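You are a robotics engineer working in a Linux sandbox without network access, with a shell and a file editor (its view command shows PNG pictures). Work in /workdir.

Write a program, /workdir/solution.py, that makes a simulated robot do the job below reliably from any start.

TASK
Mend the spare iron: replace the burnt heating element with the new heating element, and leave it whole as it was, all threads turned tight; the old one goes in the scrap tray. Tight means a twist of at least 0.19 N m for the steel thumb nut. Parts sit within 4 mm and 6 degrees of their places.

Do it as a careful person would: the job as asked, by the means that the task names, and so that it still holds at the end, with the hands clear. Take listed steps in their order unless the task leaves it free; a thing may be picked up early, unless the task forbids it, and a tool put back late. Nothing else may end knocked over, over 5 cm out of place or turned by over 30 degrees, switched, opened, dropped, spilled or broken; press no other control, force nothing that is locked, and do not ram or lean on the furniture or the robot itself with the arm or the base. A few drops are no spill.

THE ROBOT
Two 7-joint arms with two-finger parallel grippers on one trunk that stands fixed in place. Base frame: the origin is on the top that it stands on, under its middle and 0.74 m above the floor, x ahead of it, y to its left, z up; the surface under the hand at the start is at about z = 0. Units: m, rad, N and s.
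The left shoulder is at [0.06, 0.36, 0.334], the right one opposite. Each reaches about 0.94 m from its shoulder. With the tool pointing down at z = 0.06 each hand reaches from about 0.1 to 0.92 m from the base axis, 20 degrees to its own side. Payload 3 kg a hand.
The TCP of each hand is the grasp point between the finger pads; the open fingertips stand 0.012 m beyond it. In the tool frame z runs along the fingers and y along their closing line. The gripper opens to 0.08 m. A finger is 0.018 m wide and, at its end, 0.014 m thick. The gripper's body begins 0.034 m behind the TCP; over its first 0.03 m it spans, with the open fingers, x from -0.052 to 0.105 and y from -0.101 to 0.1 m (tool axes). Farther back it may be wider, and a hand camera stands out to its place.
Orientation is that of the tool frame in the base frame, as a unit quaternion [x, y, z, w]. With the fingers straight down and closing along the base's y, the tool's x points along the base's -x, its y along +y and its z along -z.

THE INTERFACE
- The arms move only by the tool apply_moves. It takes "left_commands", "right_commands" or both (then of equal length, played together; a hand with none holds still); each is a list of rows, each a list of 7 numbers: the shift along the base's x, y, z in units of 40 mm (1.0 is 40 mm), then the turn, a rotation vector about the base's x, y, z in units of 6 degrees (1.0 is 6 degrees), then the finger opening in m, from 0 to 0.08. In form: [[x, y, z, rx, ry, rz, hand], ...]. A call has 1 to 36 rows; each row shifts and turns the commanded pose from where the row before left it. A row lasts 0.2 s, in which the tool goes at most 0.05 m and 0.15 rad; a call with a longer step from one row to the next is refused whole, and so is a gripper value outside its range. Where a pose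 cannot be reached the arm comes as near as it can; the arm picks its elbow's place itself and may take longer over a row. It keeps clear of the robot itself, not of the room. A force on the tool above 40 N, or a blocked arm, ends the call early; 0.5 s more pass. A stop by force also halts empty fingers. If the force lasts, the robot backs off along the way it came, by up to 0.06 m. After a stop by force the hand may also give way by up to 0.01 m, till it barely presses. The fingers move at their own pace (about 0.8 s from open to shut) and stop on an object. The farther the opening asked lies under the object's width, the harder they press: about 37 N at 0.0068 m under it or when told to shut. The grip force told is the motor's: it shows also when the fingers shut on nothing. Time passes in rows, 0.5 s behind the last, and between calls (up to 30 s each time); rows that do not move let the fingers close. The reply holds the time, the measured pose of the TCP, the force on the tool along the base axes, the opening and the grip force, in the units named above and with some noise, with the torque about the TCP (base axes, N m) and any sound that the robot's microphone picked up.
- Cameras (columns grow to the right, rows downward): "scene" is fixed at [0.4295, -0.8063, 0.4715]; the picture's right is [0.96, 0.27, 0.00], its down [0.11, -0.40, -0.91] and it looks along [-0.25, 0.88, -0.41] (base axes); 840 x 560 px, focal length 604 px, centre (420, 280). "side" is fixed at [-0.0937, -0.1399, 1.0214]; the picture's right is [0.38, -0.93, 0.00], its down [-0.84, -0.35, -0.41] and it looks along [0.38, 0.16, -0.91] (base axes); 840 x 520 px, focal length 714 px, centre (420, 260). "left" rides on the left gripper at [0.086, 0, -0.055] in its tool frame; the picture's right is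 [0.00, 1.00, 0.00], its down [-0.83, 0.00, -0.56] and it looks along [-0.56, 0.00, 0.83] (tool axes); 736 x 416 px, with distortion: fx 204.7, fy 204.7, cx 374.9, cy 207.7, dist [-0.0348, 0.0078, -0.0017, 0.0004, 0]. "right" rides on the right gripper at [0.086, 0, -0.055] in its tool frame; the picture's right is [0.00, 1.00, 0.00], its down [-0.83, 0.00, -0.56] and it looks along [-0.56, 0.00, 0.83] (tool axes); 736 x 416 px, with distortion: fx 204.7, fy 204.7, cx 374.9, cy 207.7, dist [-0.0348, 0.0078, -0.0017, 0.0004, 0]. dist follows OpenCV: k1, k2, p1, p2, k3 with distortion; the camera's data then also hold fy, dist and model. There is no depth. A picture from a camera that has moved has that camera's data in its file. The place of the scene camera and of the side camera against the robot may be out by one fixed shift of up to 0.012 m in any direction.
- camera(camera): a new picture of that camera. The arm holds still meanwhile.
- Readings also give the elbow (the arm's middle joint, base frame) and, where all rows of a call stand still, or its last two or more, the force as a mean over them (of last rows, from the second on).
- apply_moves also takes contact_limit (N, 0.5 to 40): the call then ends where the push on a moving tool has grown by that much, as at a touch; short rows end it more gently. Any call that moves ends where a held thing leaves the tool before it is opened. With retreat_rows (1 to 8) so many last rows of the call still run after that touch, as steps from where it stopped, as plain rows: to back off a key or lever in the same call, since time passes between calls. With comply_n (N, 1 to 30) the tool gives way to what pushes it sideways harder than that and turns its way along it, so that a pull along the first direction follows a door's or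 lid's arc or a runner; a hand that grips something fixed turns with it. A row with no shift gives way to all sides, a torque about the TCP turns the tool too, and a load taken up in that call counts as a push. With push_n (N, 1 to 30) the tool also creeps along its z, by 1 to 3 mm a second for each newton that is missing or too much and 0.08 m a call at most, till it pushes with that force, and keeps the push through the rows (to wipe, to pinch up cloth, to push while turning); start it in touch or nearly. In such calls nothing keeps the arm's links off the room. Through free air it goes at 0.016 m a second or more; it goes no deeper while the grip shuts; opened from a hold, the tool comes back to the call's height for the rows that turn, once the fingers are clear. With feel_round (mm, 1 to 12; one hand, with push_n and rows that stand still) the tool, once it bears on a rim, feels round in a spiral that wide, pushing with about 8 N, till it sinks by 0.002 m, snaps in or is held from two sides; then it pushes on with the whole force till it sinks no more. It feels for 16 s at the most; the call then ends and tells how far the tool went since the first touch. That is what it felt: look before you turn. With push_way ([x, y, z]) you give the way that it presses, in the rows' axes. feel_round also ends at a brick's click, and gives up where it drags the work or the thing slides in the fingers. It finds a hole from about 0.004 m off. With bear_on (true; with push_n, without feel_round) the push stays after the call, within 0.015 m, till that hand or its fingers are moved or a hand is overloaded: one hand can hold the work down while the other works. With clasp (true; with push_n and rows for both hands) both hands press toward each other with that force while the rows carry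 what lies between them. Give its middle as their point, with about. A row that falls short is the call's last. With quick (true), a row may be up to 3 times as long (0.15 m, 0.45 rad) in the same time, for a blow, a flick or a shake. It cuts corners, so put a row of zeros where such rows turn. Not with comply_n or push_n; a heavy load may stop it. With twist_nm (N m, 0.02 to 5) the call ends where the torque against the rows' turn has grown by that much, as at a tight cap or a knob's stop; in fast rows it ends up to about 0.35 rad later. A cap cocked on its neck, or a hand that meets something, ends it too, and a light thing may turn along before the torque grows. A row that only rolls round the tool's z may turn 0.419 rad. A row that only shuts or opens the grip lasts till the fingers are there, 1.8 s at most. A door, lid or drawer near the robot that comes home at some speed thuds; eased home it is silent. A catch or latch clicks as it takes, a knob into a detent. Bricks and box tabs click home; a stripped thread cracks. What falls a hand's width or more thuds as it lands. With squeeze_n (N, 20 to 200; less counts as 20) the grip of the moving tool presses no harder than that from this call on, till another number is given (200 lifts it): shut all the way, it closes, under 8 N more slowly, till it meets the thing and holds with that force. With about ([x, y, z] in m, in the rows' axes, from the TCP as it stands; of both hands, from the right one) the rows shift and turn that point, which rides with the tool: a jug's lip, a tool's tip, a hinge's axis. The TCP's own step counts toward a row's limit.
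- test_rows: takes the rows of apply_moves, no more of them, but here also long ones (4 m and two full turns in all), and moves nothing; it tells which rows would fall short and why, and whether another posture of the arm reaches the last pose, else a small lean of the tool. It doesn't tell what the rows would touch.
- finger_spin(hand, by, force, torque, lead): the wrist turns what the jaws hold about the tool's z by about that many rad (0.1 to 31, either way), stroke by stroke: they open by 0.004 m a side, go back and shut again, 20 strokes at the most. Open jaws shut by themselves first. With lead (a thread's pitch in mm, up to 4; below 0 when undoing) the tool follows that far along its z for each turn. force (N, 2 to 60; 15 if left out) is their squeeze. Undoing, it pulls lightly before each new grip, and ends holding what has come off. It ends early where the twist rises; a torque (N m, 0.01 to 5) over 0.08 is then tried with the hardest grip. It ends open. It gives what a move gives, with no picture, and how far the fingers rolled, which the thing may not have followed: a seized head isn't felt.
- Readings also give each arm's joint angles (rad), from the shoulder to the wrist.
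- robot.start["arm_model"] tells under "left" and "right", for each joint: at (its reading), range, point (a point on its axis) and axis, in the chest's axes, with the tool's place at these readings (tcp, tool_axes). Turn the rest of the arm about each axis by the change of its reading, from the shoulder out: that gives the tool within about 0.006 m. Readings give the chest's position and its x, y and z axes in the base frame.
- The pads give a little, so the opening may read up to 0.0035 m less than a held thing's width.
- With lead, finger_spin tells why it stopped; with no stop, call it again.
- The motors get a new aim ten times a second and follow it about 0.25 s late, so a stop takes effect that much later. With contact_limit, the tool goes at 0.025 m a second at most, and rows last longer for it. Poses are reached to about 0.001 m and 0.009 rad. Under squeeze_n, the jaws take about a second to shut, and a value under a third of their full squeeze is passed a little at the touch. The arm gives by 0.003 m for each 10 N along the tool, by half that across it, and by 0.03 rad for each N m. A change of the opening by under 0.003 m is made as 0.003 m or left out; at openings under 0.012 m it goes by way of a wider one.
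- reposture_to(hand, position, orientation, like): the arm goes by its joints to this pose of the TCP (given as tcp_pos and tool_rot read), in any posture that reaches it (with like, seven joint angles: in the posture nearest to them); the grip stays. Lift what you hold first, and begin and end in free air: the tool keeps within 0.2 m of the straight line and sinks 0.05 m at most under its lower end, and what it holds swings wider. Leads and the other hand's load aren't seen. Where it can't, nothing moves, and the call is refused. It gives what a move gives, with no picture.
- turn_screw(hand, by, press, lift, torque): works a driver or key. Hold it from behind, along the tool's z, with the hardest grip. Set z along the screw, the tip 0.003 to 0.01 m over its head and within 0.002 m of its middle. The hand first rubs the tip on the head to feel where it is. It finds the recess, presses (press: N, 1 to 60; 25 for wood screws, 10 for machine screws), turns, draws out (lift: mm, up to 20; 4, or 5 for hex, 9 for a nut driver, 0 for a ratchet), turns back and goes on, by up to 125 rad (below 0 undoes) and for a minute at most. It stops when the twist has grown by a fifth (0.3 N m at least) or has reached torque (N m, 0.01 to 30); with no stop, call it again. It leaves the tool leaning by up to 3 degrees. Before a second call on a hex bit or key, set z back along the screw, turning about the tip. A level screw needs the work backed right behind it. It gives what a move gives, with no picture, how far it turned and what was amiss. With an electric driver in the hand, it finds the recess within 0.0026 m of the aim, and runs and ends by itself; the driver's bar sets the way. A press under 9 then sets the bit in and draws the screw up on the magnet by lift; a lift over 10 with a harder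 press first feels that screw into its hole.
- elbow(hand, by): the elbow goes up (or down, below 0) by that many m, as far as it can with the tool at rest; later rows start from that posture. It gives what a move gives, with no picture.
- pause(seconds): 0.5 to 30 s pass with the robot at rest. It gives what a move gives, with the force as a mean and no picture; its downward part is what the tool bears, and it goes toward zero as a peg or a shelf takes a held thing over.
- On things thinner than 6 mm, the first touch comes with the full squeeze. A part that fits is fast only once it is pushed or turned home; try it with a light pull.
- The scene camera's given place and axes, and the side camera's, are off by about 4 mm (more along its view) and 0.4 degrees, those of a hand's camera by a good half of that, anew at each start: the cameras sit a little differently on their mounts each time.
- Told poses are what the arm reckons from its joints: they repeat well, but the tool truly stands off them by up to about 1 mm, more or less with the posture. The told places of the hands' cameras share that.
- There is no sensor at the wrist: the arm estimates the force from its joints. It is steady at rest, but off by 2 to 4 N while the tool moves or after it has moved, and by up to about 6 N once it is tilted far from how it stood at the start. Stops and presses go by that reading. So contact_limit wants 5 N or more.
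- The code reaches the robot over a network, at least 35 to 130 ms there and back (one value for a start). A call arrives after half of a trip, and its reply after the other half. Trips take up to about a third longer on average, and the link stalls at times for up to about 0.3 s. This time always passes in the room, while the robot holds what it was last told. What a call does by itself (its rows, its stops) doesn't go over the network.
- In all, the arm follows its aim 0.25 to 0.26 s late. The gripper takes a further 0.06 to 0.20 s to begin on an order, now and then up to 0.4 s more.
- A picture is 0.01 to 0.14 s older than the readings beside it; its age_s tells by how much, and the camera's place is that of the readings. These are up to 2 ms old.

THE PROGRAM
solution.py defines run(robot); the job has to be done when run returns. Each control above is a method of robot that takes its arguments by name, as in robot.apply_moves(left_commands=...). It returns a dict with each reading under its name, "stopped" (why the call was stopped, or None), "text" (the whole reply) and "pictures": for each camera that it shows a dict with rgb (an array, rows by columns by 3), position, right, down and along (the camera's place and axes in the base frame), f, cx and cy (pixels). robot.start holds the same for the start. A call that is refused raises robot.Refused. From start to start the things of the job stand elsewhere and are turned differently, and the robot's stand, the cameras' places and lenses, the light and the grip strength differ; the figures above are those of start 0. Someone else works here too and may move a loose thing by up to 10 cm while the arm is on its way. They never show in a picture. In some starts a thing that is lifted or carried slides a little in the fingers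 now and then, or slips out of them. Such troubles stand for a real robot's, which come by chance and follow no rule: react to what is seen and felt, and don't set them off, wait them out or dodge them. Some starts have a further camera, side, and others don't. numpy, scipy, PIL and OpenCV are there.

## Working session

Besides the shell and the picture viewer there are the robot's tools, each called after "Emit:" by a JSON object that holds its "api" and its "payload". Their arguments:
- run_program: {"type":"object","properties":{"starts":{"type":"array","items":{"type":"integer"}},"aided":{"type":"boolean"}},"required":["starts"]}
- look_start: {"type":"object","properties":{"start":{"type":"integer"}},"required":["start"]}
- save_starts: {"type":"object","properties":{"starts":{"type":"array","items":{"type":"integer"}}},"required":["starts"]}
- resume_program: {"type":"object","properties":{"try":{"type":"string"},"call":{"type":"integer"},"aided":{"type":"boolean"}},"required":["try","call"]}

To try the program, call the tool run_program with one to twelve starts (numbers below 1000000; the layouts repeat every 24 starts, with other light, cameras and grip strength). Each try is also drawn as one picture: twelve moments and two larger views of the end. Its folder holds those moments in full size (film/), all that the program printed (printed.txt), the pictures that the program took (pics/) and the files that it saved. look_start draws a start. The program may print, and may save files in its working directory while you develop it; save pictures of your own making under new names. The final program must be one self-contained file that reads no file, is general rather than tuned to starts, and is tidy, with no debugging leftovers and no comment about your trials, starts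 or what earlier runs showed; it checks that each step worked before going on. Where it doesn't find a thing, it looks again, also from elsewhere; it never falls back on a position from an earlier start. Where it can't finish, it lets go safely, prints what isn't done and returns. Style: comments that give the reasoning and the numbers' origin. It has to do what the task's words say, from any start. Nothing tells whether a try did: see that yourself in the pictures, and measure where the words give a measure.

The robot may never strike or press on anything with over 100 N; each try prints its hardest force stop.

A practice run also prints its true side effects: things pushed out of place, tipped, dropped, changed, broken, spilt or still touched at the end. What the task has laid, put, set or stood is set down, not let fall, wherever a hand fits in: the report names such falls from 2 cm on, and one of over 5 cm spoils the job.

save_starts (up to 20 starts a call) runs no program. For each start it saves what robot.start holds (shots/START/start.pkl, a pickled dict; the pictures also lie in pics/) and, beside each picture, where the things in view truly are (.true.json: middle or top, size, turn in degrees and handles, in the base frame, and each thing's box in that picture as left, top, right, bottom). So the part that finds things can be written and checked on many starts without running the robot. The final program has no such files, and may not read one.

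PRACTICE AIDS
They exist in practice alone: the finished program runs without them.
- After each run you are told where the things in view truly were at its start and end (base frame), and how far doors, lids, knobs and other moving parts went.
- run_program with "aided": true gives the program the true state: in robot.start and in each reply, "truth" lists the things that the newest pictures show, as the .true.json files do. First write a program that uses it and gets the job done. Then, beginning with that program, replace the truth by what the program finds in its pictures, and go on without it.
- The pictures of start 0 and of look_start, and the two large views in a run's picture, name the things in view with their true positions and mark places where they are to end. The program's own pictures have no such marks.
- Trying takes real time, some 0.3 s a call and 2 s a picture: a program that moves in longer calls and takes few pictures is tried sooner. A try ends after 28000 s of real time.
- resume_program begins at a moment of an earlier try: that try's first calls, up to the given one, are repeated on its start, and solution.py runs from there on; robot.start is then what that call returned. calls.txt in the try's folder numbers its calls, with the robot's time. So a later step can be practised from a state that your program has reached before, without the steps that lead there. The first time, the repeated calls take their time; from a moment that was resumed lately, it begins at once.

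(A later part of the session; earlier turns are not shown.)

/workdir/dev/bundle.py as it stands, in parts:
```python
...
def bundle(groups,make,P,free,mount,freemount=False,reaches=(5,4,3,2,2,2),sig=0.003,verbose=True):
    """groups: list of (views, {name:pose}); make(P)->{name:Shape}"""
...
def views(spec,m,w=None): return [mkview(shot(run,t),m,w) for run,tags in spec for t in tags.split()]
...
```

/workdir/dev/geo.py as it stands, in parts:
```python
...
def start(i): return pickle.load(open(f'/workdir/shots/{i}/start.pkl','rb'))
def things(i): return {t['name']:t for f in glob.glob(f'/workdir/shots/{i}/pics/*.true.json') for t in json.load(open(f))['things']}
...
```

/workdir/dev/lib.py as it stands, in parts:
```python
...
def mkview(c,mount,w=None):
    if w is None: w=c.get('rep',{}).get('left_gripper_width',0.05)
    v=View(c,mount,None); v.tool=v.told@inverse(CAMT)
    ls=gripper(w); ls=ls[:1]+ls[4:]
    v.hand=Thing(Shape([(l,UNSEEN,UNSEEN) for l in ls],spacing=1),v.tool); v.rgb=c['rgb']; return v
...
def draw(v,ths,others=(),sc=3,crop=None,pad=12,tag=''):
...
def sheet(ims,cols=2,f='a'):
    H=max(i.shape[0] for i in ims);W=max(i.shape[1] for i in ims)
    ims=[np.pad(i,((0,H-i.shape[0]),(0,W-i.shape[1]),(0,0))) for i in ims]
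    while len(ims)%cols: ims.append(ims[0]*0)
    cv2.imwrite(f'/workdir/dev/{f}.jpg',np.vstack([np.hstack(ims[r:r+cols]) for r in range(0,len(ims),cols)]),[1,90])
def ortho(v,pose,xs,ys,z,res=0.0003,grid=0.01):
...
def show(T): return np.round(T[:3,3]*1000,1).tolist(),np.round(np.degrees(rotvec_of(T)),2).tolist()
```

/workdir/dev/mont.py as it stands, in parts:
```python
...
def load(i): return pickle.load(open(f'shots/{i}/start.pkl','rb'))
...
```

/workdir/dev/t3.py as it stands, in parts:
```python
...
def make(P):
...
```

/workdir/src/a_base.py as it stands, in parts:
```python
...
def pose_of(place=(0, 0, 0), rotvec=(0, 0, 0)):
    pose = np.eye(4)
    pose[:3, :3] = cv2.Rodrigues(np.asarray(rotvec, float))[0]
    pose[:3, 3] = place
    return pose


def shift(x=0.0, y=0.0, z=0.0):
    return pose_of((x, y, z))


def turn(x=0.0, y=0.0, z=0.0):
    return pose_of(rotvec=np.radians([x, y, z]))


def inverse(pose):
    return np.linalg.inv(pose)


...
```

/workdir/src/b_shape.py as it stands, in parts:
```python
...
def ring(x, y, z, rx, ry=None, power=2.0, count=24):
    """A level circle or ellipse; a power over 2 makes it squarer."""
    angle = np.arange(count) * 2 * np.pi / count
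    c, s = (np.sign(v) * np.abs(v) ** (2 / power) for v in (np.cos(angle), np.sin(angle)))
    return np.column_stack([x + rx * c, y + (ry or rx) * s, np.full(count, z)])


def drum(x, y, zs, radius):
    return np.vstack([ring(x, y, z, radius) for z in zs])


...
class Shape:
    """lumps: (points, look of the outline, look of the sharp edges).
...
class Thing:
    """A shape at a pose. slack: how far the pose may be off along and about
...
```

View /workdir/dev/a.jpg

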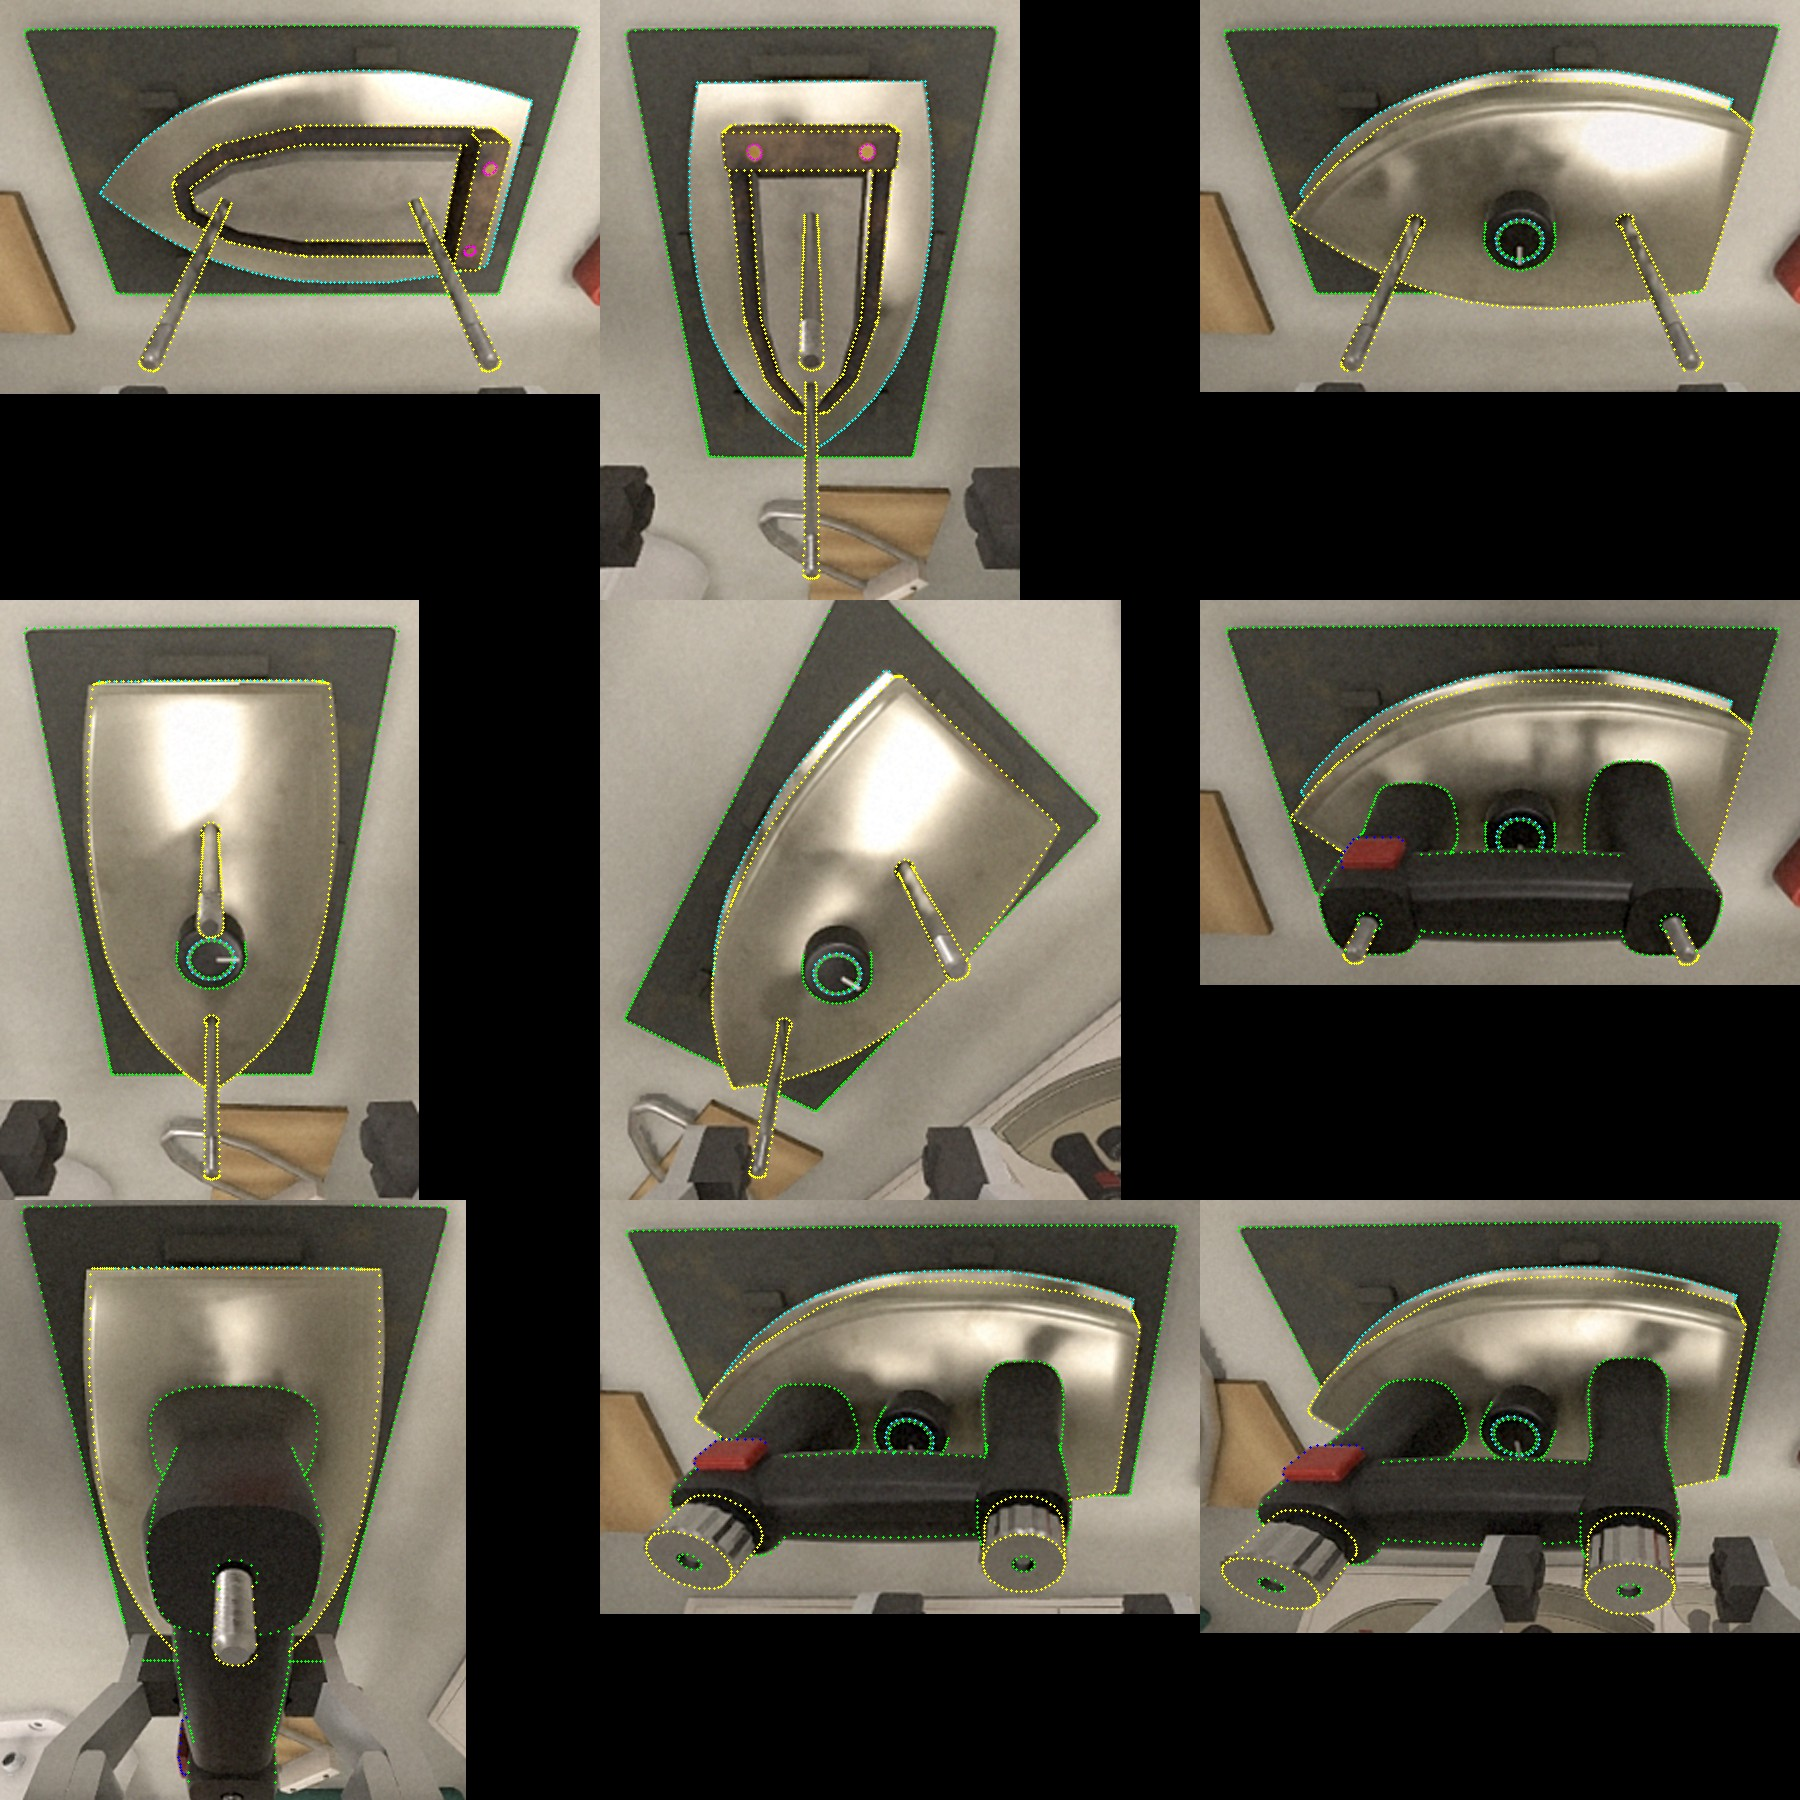

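```bash
cd /workdir/dev; cat > t4.py <<'E'
from t3 import *
import t3
P=json.load(open('P.json'))
for k in 'z0 z1 sz0 sz1 ez tz mz kz pz1 pz2 pz3 bc lz0 lz1 nz'.split(): P[k]+=.0008
P.update(nz=.143,pz3=.126,ez=.042,st=.1407,sz0=.0165,sz1=.0178)
I2=shift(.235,-.05,-.0008)
gs=[(g[0],{k:I2 for k in g[1]}) for g in(ge,gc,gh,gn)]
def held(run,ref,tags,name,w):
    r=views([(run,ref)],m,w)[0];return [([v],{name:v.tool@inverse(r.tool)@I2}) for v in views([(run,tags)],m,w)]
hc=held('012','kg','kg kup0 kup klow',"cover",.031);hh=held('006','hg','hup','handle',.03);he=held('014','og','og oup0 oup','el',.0146)
gs[2]=(gs[2][0][:4],gs[2][1])
allg=gs+hc+hh+he
P=bundle(gs,make,P,'a b z0 z1 y0 y1 sr tr st'.split(),m,True,reaches=(3,2,2),sig=.002)
P=bundle(gs[:1]+he,make,P,'sn sh sw s0 s1 s2 s3 s4 s5 s6 s7 s8 ex ey0 ey1 t0 u0 t1 u1 t2 u2 tz tr_ dx dy dr'.split(),m,reaches=(3,2,2),sig=.002)
P=bundle(gs[1:2]+hc,make,P,'cn ch cw mx my mo mz tx ty to ky kr0 kr1 kz hr ko ki c0 c1 c2 c3 c4 c5 c6 c7'.split(),m,reaches=(3,2,2),sig=.002)
P=bundle(gs[2:]+hh,make,P,[k for k in P if k[0] in'RF']+'pw pz1 pz2 bx bz bp bc bk lx ly0 ly1 lz0 lz1 nr nr1 nb br'.split(),m,reaches=(3,2,2),sig=.002)
json.dump(P,open('P2.json','w'));np.save('m1.npy',m)
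S=make(P);D=lambda g,i=0,s=520:draw(g[0][i],[Thing(S[k],p) for k,p in g[1].items()],sc=s)
ims=[D(hc[2]),D(hh[0]),D(he[2])]
v=views([('012','e0 e2')],m,.08)
E=pose_of((.257,-.294,-.01))@turn(z=140+90)@shift(y=-.012)
e=Thing(S['el'],E,FLAT*[1,1,6,20,20,1]);fit(v,[e]);print(show(e.pose),e.match)
ims+=[draw(x,[e],sc=520) for x in v]
s=start(8);c=s['pictures']['left'];vv=mkview(c,np.zeros(6),.08);t=things(8)['spare iron leaflet']
L=pose_of((*t['centre'][:2],0))@turn(z=t['yaw']+90)@shift(-.0965)@turn(y=-53.9)
ims.append(ortho(vv,L,(-.02,.35),(-.23,.23),0,.0008))
sheet(ims,3)
E
time python3 t4.py
```

```text
a=77.1(0.0) b=129.4(0.0) z0=1.7(0.2) z1=6.8(0.1) y0=58.0(0.0) y1=-39.6(0.0) sr=2.9(0.0) tr=2.9(0.0) st=140.6(0.0)
mount [-0.54 -1.45  0.58] [ 0.12 -0.21  0.05] rms 0.241 inl 0.55
sn=-110.9(0.2) sh=110.6(0.0) sw=47.1(0.1) s0=12.3(0.2) s1=28.8(0.1) s2=41.0(0.1) s3=49.5(0.1) s4=55.4(0.1) s5=58.8(0.1) s6=59.7(0.1) s7=59.4(0.1) s8=55.1(0.1) ex=34.2(0.1) ey0=80.3(0.0) ey1=94.8(0.0) t0=32.1(0.0) u0=0.3(0.2) t1=23.4(0.1) u1=-40.0(0.2) t2=7.9(0.1) u2=-63.8(0.1) tz=22.9(0.0) tr_=4.5(0.0) dx=21.9(0.1) dy=87.6(0.1) dr=3.0(0.0)
mount [-0.54 -1.45  0.58] [ 0.12 -0.21  0.05] rms 0.232 inl 0.58
cn=-101.9(0.3) ch=110.4(0.0) cw=43.3(0.1) mx=1.2(0.1) my=2.5(0.1) mo=-1.1(0.1) mz=49.6(0.1) tx=3.9(0.1) ty=5.3(0.1) to=0.3(0.1) ky=8.9(0.0) kr0=16.0(0.1) kr1=14.7(0.1) kz=70.8(0.0) hr=4.0(0.0) ko=10.4(0.0) ki=9.1(0.0) c0=17.3(0.2) c1=34.3(0.1) c2=43.5(0.1) c3=49.9(0.1) c4=54.2(0.1) c5=55.8(0.1) c6=55.3(0.1) c7=50.8(0.0)
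mount [-0.54 -1.45  0.58] [ 0.12 -0.21  0.05] rms 0.247 inl 0.54
Rx0=28.9(0.1) Ry0=18.7(0.1) Rx1=15.8(0.2) Ry1=14.7(0.2) Rx2=15.9(0.1) Ry2=15.7(0.1) Rx3=14.5(0.0) Ry3=14.6(0.1) Fx0=18.9(0.1) Fy0=18.5(0.1) Fx1=15.6(0.3) Fy1=14.6(0.4) Fx2=16.3(0.2) Fy2=16.2(0.3) Fx3=14.6(0.1) Fy3=14.7(0.1) pw=-0.6(0.1) pz1=85.1(0.6) pz2=112.0(0.6) bx=15.7(0.1) bz=11.4(0.4) bp=0.5(0.5) bc=110.4(0.1) bk=2.0(0.2) lx=-19.2(0.1) ly0=-47.0(0.2) ly1=-30.7(0.2) lz0=104.5(0.2) lz1=117.6(0.2) nr=12.3(0.1) nr1=11.7(0.0) nb=3.3(0.1) br=4.3(0.1)
mount [-0.54 -1.45  0.58] [ 0.12 -0.21  0.05] rms 0.242 inl 0.55
([248.0, -289.3, -13.5], [-0.65, -0.6, -129.76]) 0.753706826377302
real	0m25.280s
user	0m44.389s
sys	0m0.281s
```

View /workdir/dev/a.jpg

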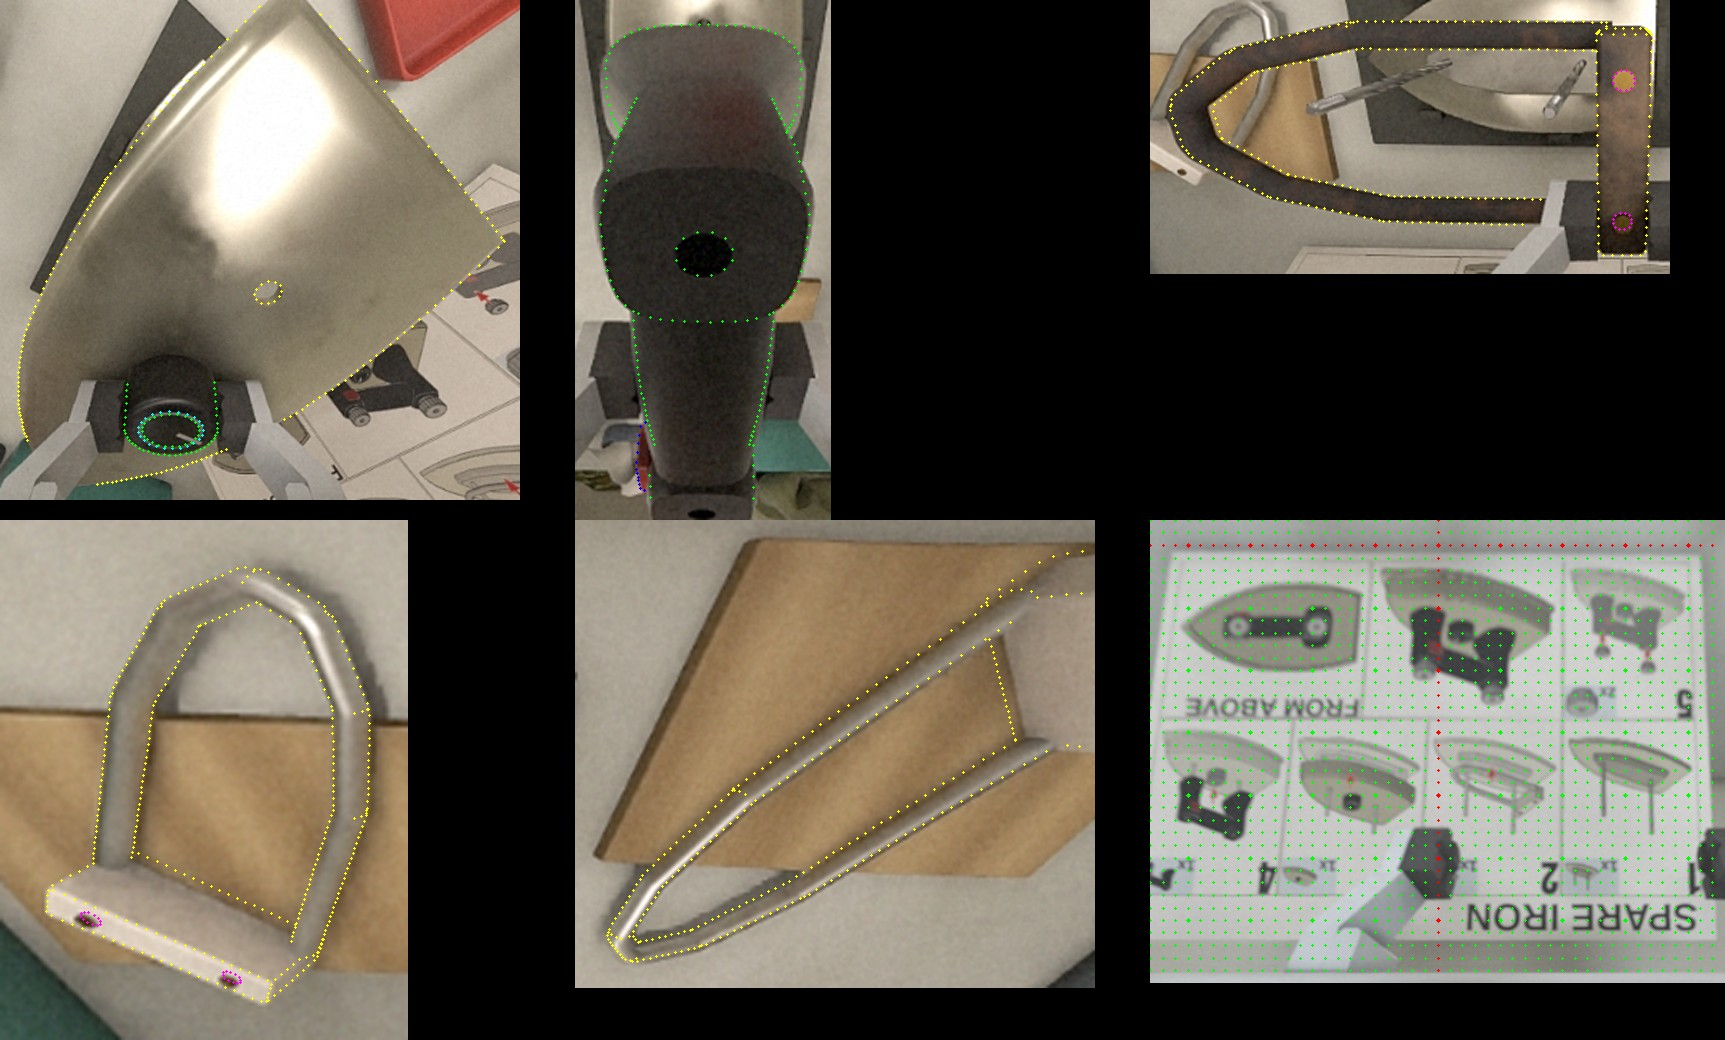

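```bash
cd /workdir; cat > src/c_parts.py <<'E'
# ---------------------------------------------------------------------------
# The things of the job, with their measured sizes. The iron's parts are drawn
# where they sit in the whole iron: the origin is on the bench under the
# middle of its mat, and the nose points along -y.
# ---------------------------------------------------------------------------

STUDS = (0.058, -0.0396)     # y of the rear and of the front stud
STUD_TOP = 0.141


def outline(ys, halves, z):
    """The iron's plan at height z, from half widths along y, given in mm."""
    return np.array([(side * half, y, z) for y, half in zip(ys, halves) for side in (-1, 1)]) / 1000


def sole_shape():
    plate = ((-111, -100, -80, -60, -40, -20, 0, 25, 50, 80, 110.6),
             (0.5, 12.3, 28.8, 41, 49.5, 55.4, 58.8, 59.7, 59.4, 55.1, 47.1))
    rib = ((-58, -38, 0, 77), (3, 17, 25, 25))
    lumps = [(np.vstack([outline(*plate, 16.5), outline(*plate, 17.8)]), BRIGHT, UNSEEN),
             (np.vstack([outline(*rib, 18), outline(*rib, 27)]), UNSEEN, UNSEEN)]
    return Shape(lumps + [(drum(0, y, (0.027, STUD_TOP), 0.0029), ANY, UNSEEN) for y in STUDS])


def element_shape():
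    """A tube bent round the sole's rib, with a terminal block across its ends."""
    bends = [(0.032, 0.082), (0.032, 0.0), (0.0234, -0.04), (0.008, -0.064)]
    bends += [(-x, y) for x, y in bends[::-1]]
    tube = [rod((*a, 0.0228), (*b, 0.0228), 0.0045) for a, b in zip(bends, bends[1:])]
    block = box((-0.0342, 0.0342), (0.0803, 0.0948), (0.018, 0.042))
    terminals = [(ring(x, 0.0876, 0.042, 0.003, count=12), UP, ANY) for x in (-0.022, 0.022)]
    return Shape([(block, ANY, ANY)] + [(piece, ANY, UNSEEN) for piece in tube], terminals)


def cover_shape():
    """A shell with a bevelled top, two holes and a black knob with a white ring."""
    ys = np.array([-102, -85, -60, -40, -20, 0, 25, 50, 80, 110.4])
    halves = np.array([0.5, 17.3, 34.3, 43.5, 49.9, 54.2, 55.8, 55.3, 50.8, 43.3])
    shell = np.vstack([outline(ys, halves, 18), outline(0.975 * ys - 0.6, 0.978 * halves, 49.6),
                       outline(0.947 * ys + 1.4, 0.929 * halves, 52)])
    foot = ring(0, 0.009, 0.0521, 0.016)
    knob = np.vstack([foot, ring(0, 0.009, 0.0706, 0.0147)])
    marks = [(ring(0, y, 0.052, 0.004, count=12), UP, ANY) for y in STUDS]
    marks += [(foot, UP, DARK), (ring(0, 0.009, 0.0706, 0.0104), UP, BRIGHT),
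              (ring(0, 0.009, 0.0706, 0.0091), UP, DARK)]
    return Shape([(shell, ANY, UNSEEN), (knob, DARK, UNSEEN)], marks)


def handle_shape():
    """Two bored posts with flared feet, an oval bar between them, a red lamp."""
    lumps = []
    for y, foot in zip(STUDS, (0.0289, 0.0189)):
        sections = [ring(0, y, *size, power=3.2) for size in (
            (0.052, foot, 0.0186), (0.085, 0.0157, 0.0147), (0.112, 0.0161, 0.0159), (0.126, 0.0146, 0.0146))]
        lumps += [np.vstack(sections[:2]), np.vstack(sections[1:])]
    bar = [ring(0, 0.1104, y, 0.0157 * k, 0.0114 * k, power=2.4)[:, [0, 2, 1]]
           for y, k in ((-0.032, 0.87), (-0.01, 0.97), (0.009, 1), (0.028, 0.97), (0.05, 0.87))]
    lamp = box((-0.0192, -0.014), (-0.047, -0.0307), (0.1045, 0.1176))
    bores = [(ring(0, y, 0.126, 0.0042, count=12), UP, DARK) for y in STUDS]
    return Shape([(lump, DARK, UNSEEN) for lump in lumps + [np.vstack(bar)]] + [(lamp, RED, UNSEEN)], bores)


def nut_shape():
    """Drawn about its own axis; it sits on the handle, at either stud."""
    body = np.vstack([ring(0, 0, 0.126, 0.0123), ring(0, 0, 0.143, 0.0118)])
    bore = [(ring(0, 0, z, 0.0033, count=12), face, DARK) for z, face in ((0.143, UP), (0.126, -UP))]
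    return Shape([(body, ANY, ANY)], bore, spacing=0.0015)


SOLE, ELEMENT, COVER, HANDLE, NUT = sole_shape(), element_shape(), cover_shape(), handle_shape(), nut_shape()
# The mat's edges are rounded, so it looks a little less than 155 x 260 x 8 mm.
MAT = Shape([(box((-0.0771, 0.0771), (-0.1294, 0.1294), (0.0017, 0.0068)), DARK, UNSEEN)])
TRAY = Shape([(box((-0.065, 0.065), (-0.11, 0.11), (0.0, 0.03)), RED, UNSEEN)], spacing=0.006)


def gripper(opening):
    """The lumps of the hand in its tool frame; the last five show in its camera."""
    lumps = [box((-0.052, -0.026), (-0.018, 0.018), (-0.08, -0.044)),     # plug box
             box((0.026, 0.105), (-0.014, 0.014), (-0.09, -0.043)),       # camera
             drum(0, 0, (-0.26, -0.105), 0.05),                           # wrist
             box((-0.026, 0.026), (-0.101, 0.101), (-0.105, -0.034))]     # body
    for side in (-1, 1):
        pad = opening / 2 + np.array([0.0, 0.004, 0.014, 0.016, 0.036])
        lumps.append(box((-0.009, 0.009), side * pad[[0, 2]], (-0.004, 0.014)))
        lumps.append(np.vstack([box((-0.009, 0.009), side * pad[[1, 3]], (-0.002,)),
                                box((-0.014, 0.014), side * pad[[2, 4]], (-0.034,))]))
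    return lumps


E
sed -i 's/ls=ls\[:1\]+ls\[4:\]/ls=ls[3:]/' dev/lib.py
cd dev; cat > t5.py <<'E'
from bundle import *
def make(P):
    w=P['w']
    S={'leaf':Shape([(np.array([(x,s*w,z) for s in(-1,1) for x,z in((P['x0'],P['z0']),(P['x1'],P['z1']),(P['x0']+.002,P['z0']-.001),(P['x1']+.002,P['z1']-.001))]),BRIGHT,UNSEEN)],spacing=.008)}
    S['tray']=Shape([(np.vstack([box((-P['a0'],P['a0']),(-P['b0'],P['b0']),(P['h0'],)),box((-P['a1'],P['a1']),(-P['b1'],P['b1']),(P['h1'],))]),RED,UNSEEN)],spacing=.006)
    return S
P=dict(w=.21,x0=-.092,z0=.002,x1=.085,z1=.24,a0=.065,b0=.11,a1=.065,b1=.11,h0=0,h1=.03)
gs=[];m=np.zeros(6)
T=lambda t:pose_of((*t['centre'][:2],0))@turn(z=t['yaw']+90)
for i in range(0,24):
    s=start(i);th=things(i)
    gs.append(([mkview(s['pictures'][h],m,.08) for h in('left','right')],{'leaf':T(th['spare iron leaflet']),'tray':T(th['scrap tray'])}))
P=bundle(gs,make,P,list(P),m,reaches=(14,10,8,6,4,3,2),sig=.02)
S=make(P);D=lambda g,i=0,s=600:draw(g[0][i],[Thing(S[k],p) for k,p in g[1].items()],sc=s)
ims=[D(gs[0]),D(gs[8]),D(gs[14],1),D(gs[18],1)]
L=gs[8][1]['leaf']@shift(P['x0'],0,P['z0'])@turn(y=-np.degrees(np.arctan2(P['z1']-P['z0'],P['x1']-P['x0'])))
ims.append(ortho(gs[8][0][0],L,(-.02,.33),(-.23,.23),0,.0008))
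v=views([('012','e0')],np.load('m1.npy'))[0];ims.append(draw(v,[Thing(S[k],p) for k,p in gs[0][1].items()],sc=600))
sheet(ims,3)
E
time python3 t5.py
```

```text
w=209.9(0.0) x0=-96.5(0.0) z0=5.6(0.2) x1=61.9(0.1) z1=260.3(0.1) a0=64.0(0.1) b0=106.7(0.3) a1=65.1(0.1) b1=110.8(0.1) h0=0.3(0.3) h1=27.5(0.2)
mount [0. 0. 0.] [0. 0. 0.] rms 0.378 inl 0.24
real	0m5.507s
user	0m6.086s
sys	0m0.345s
```

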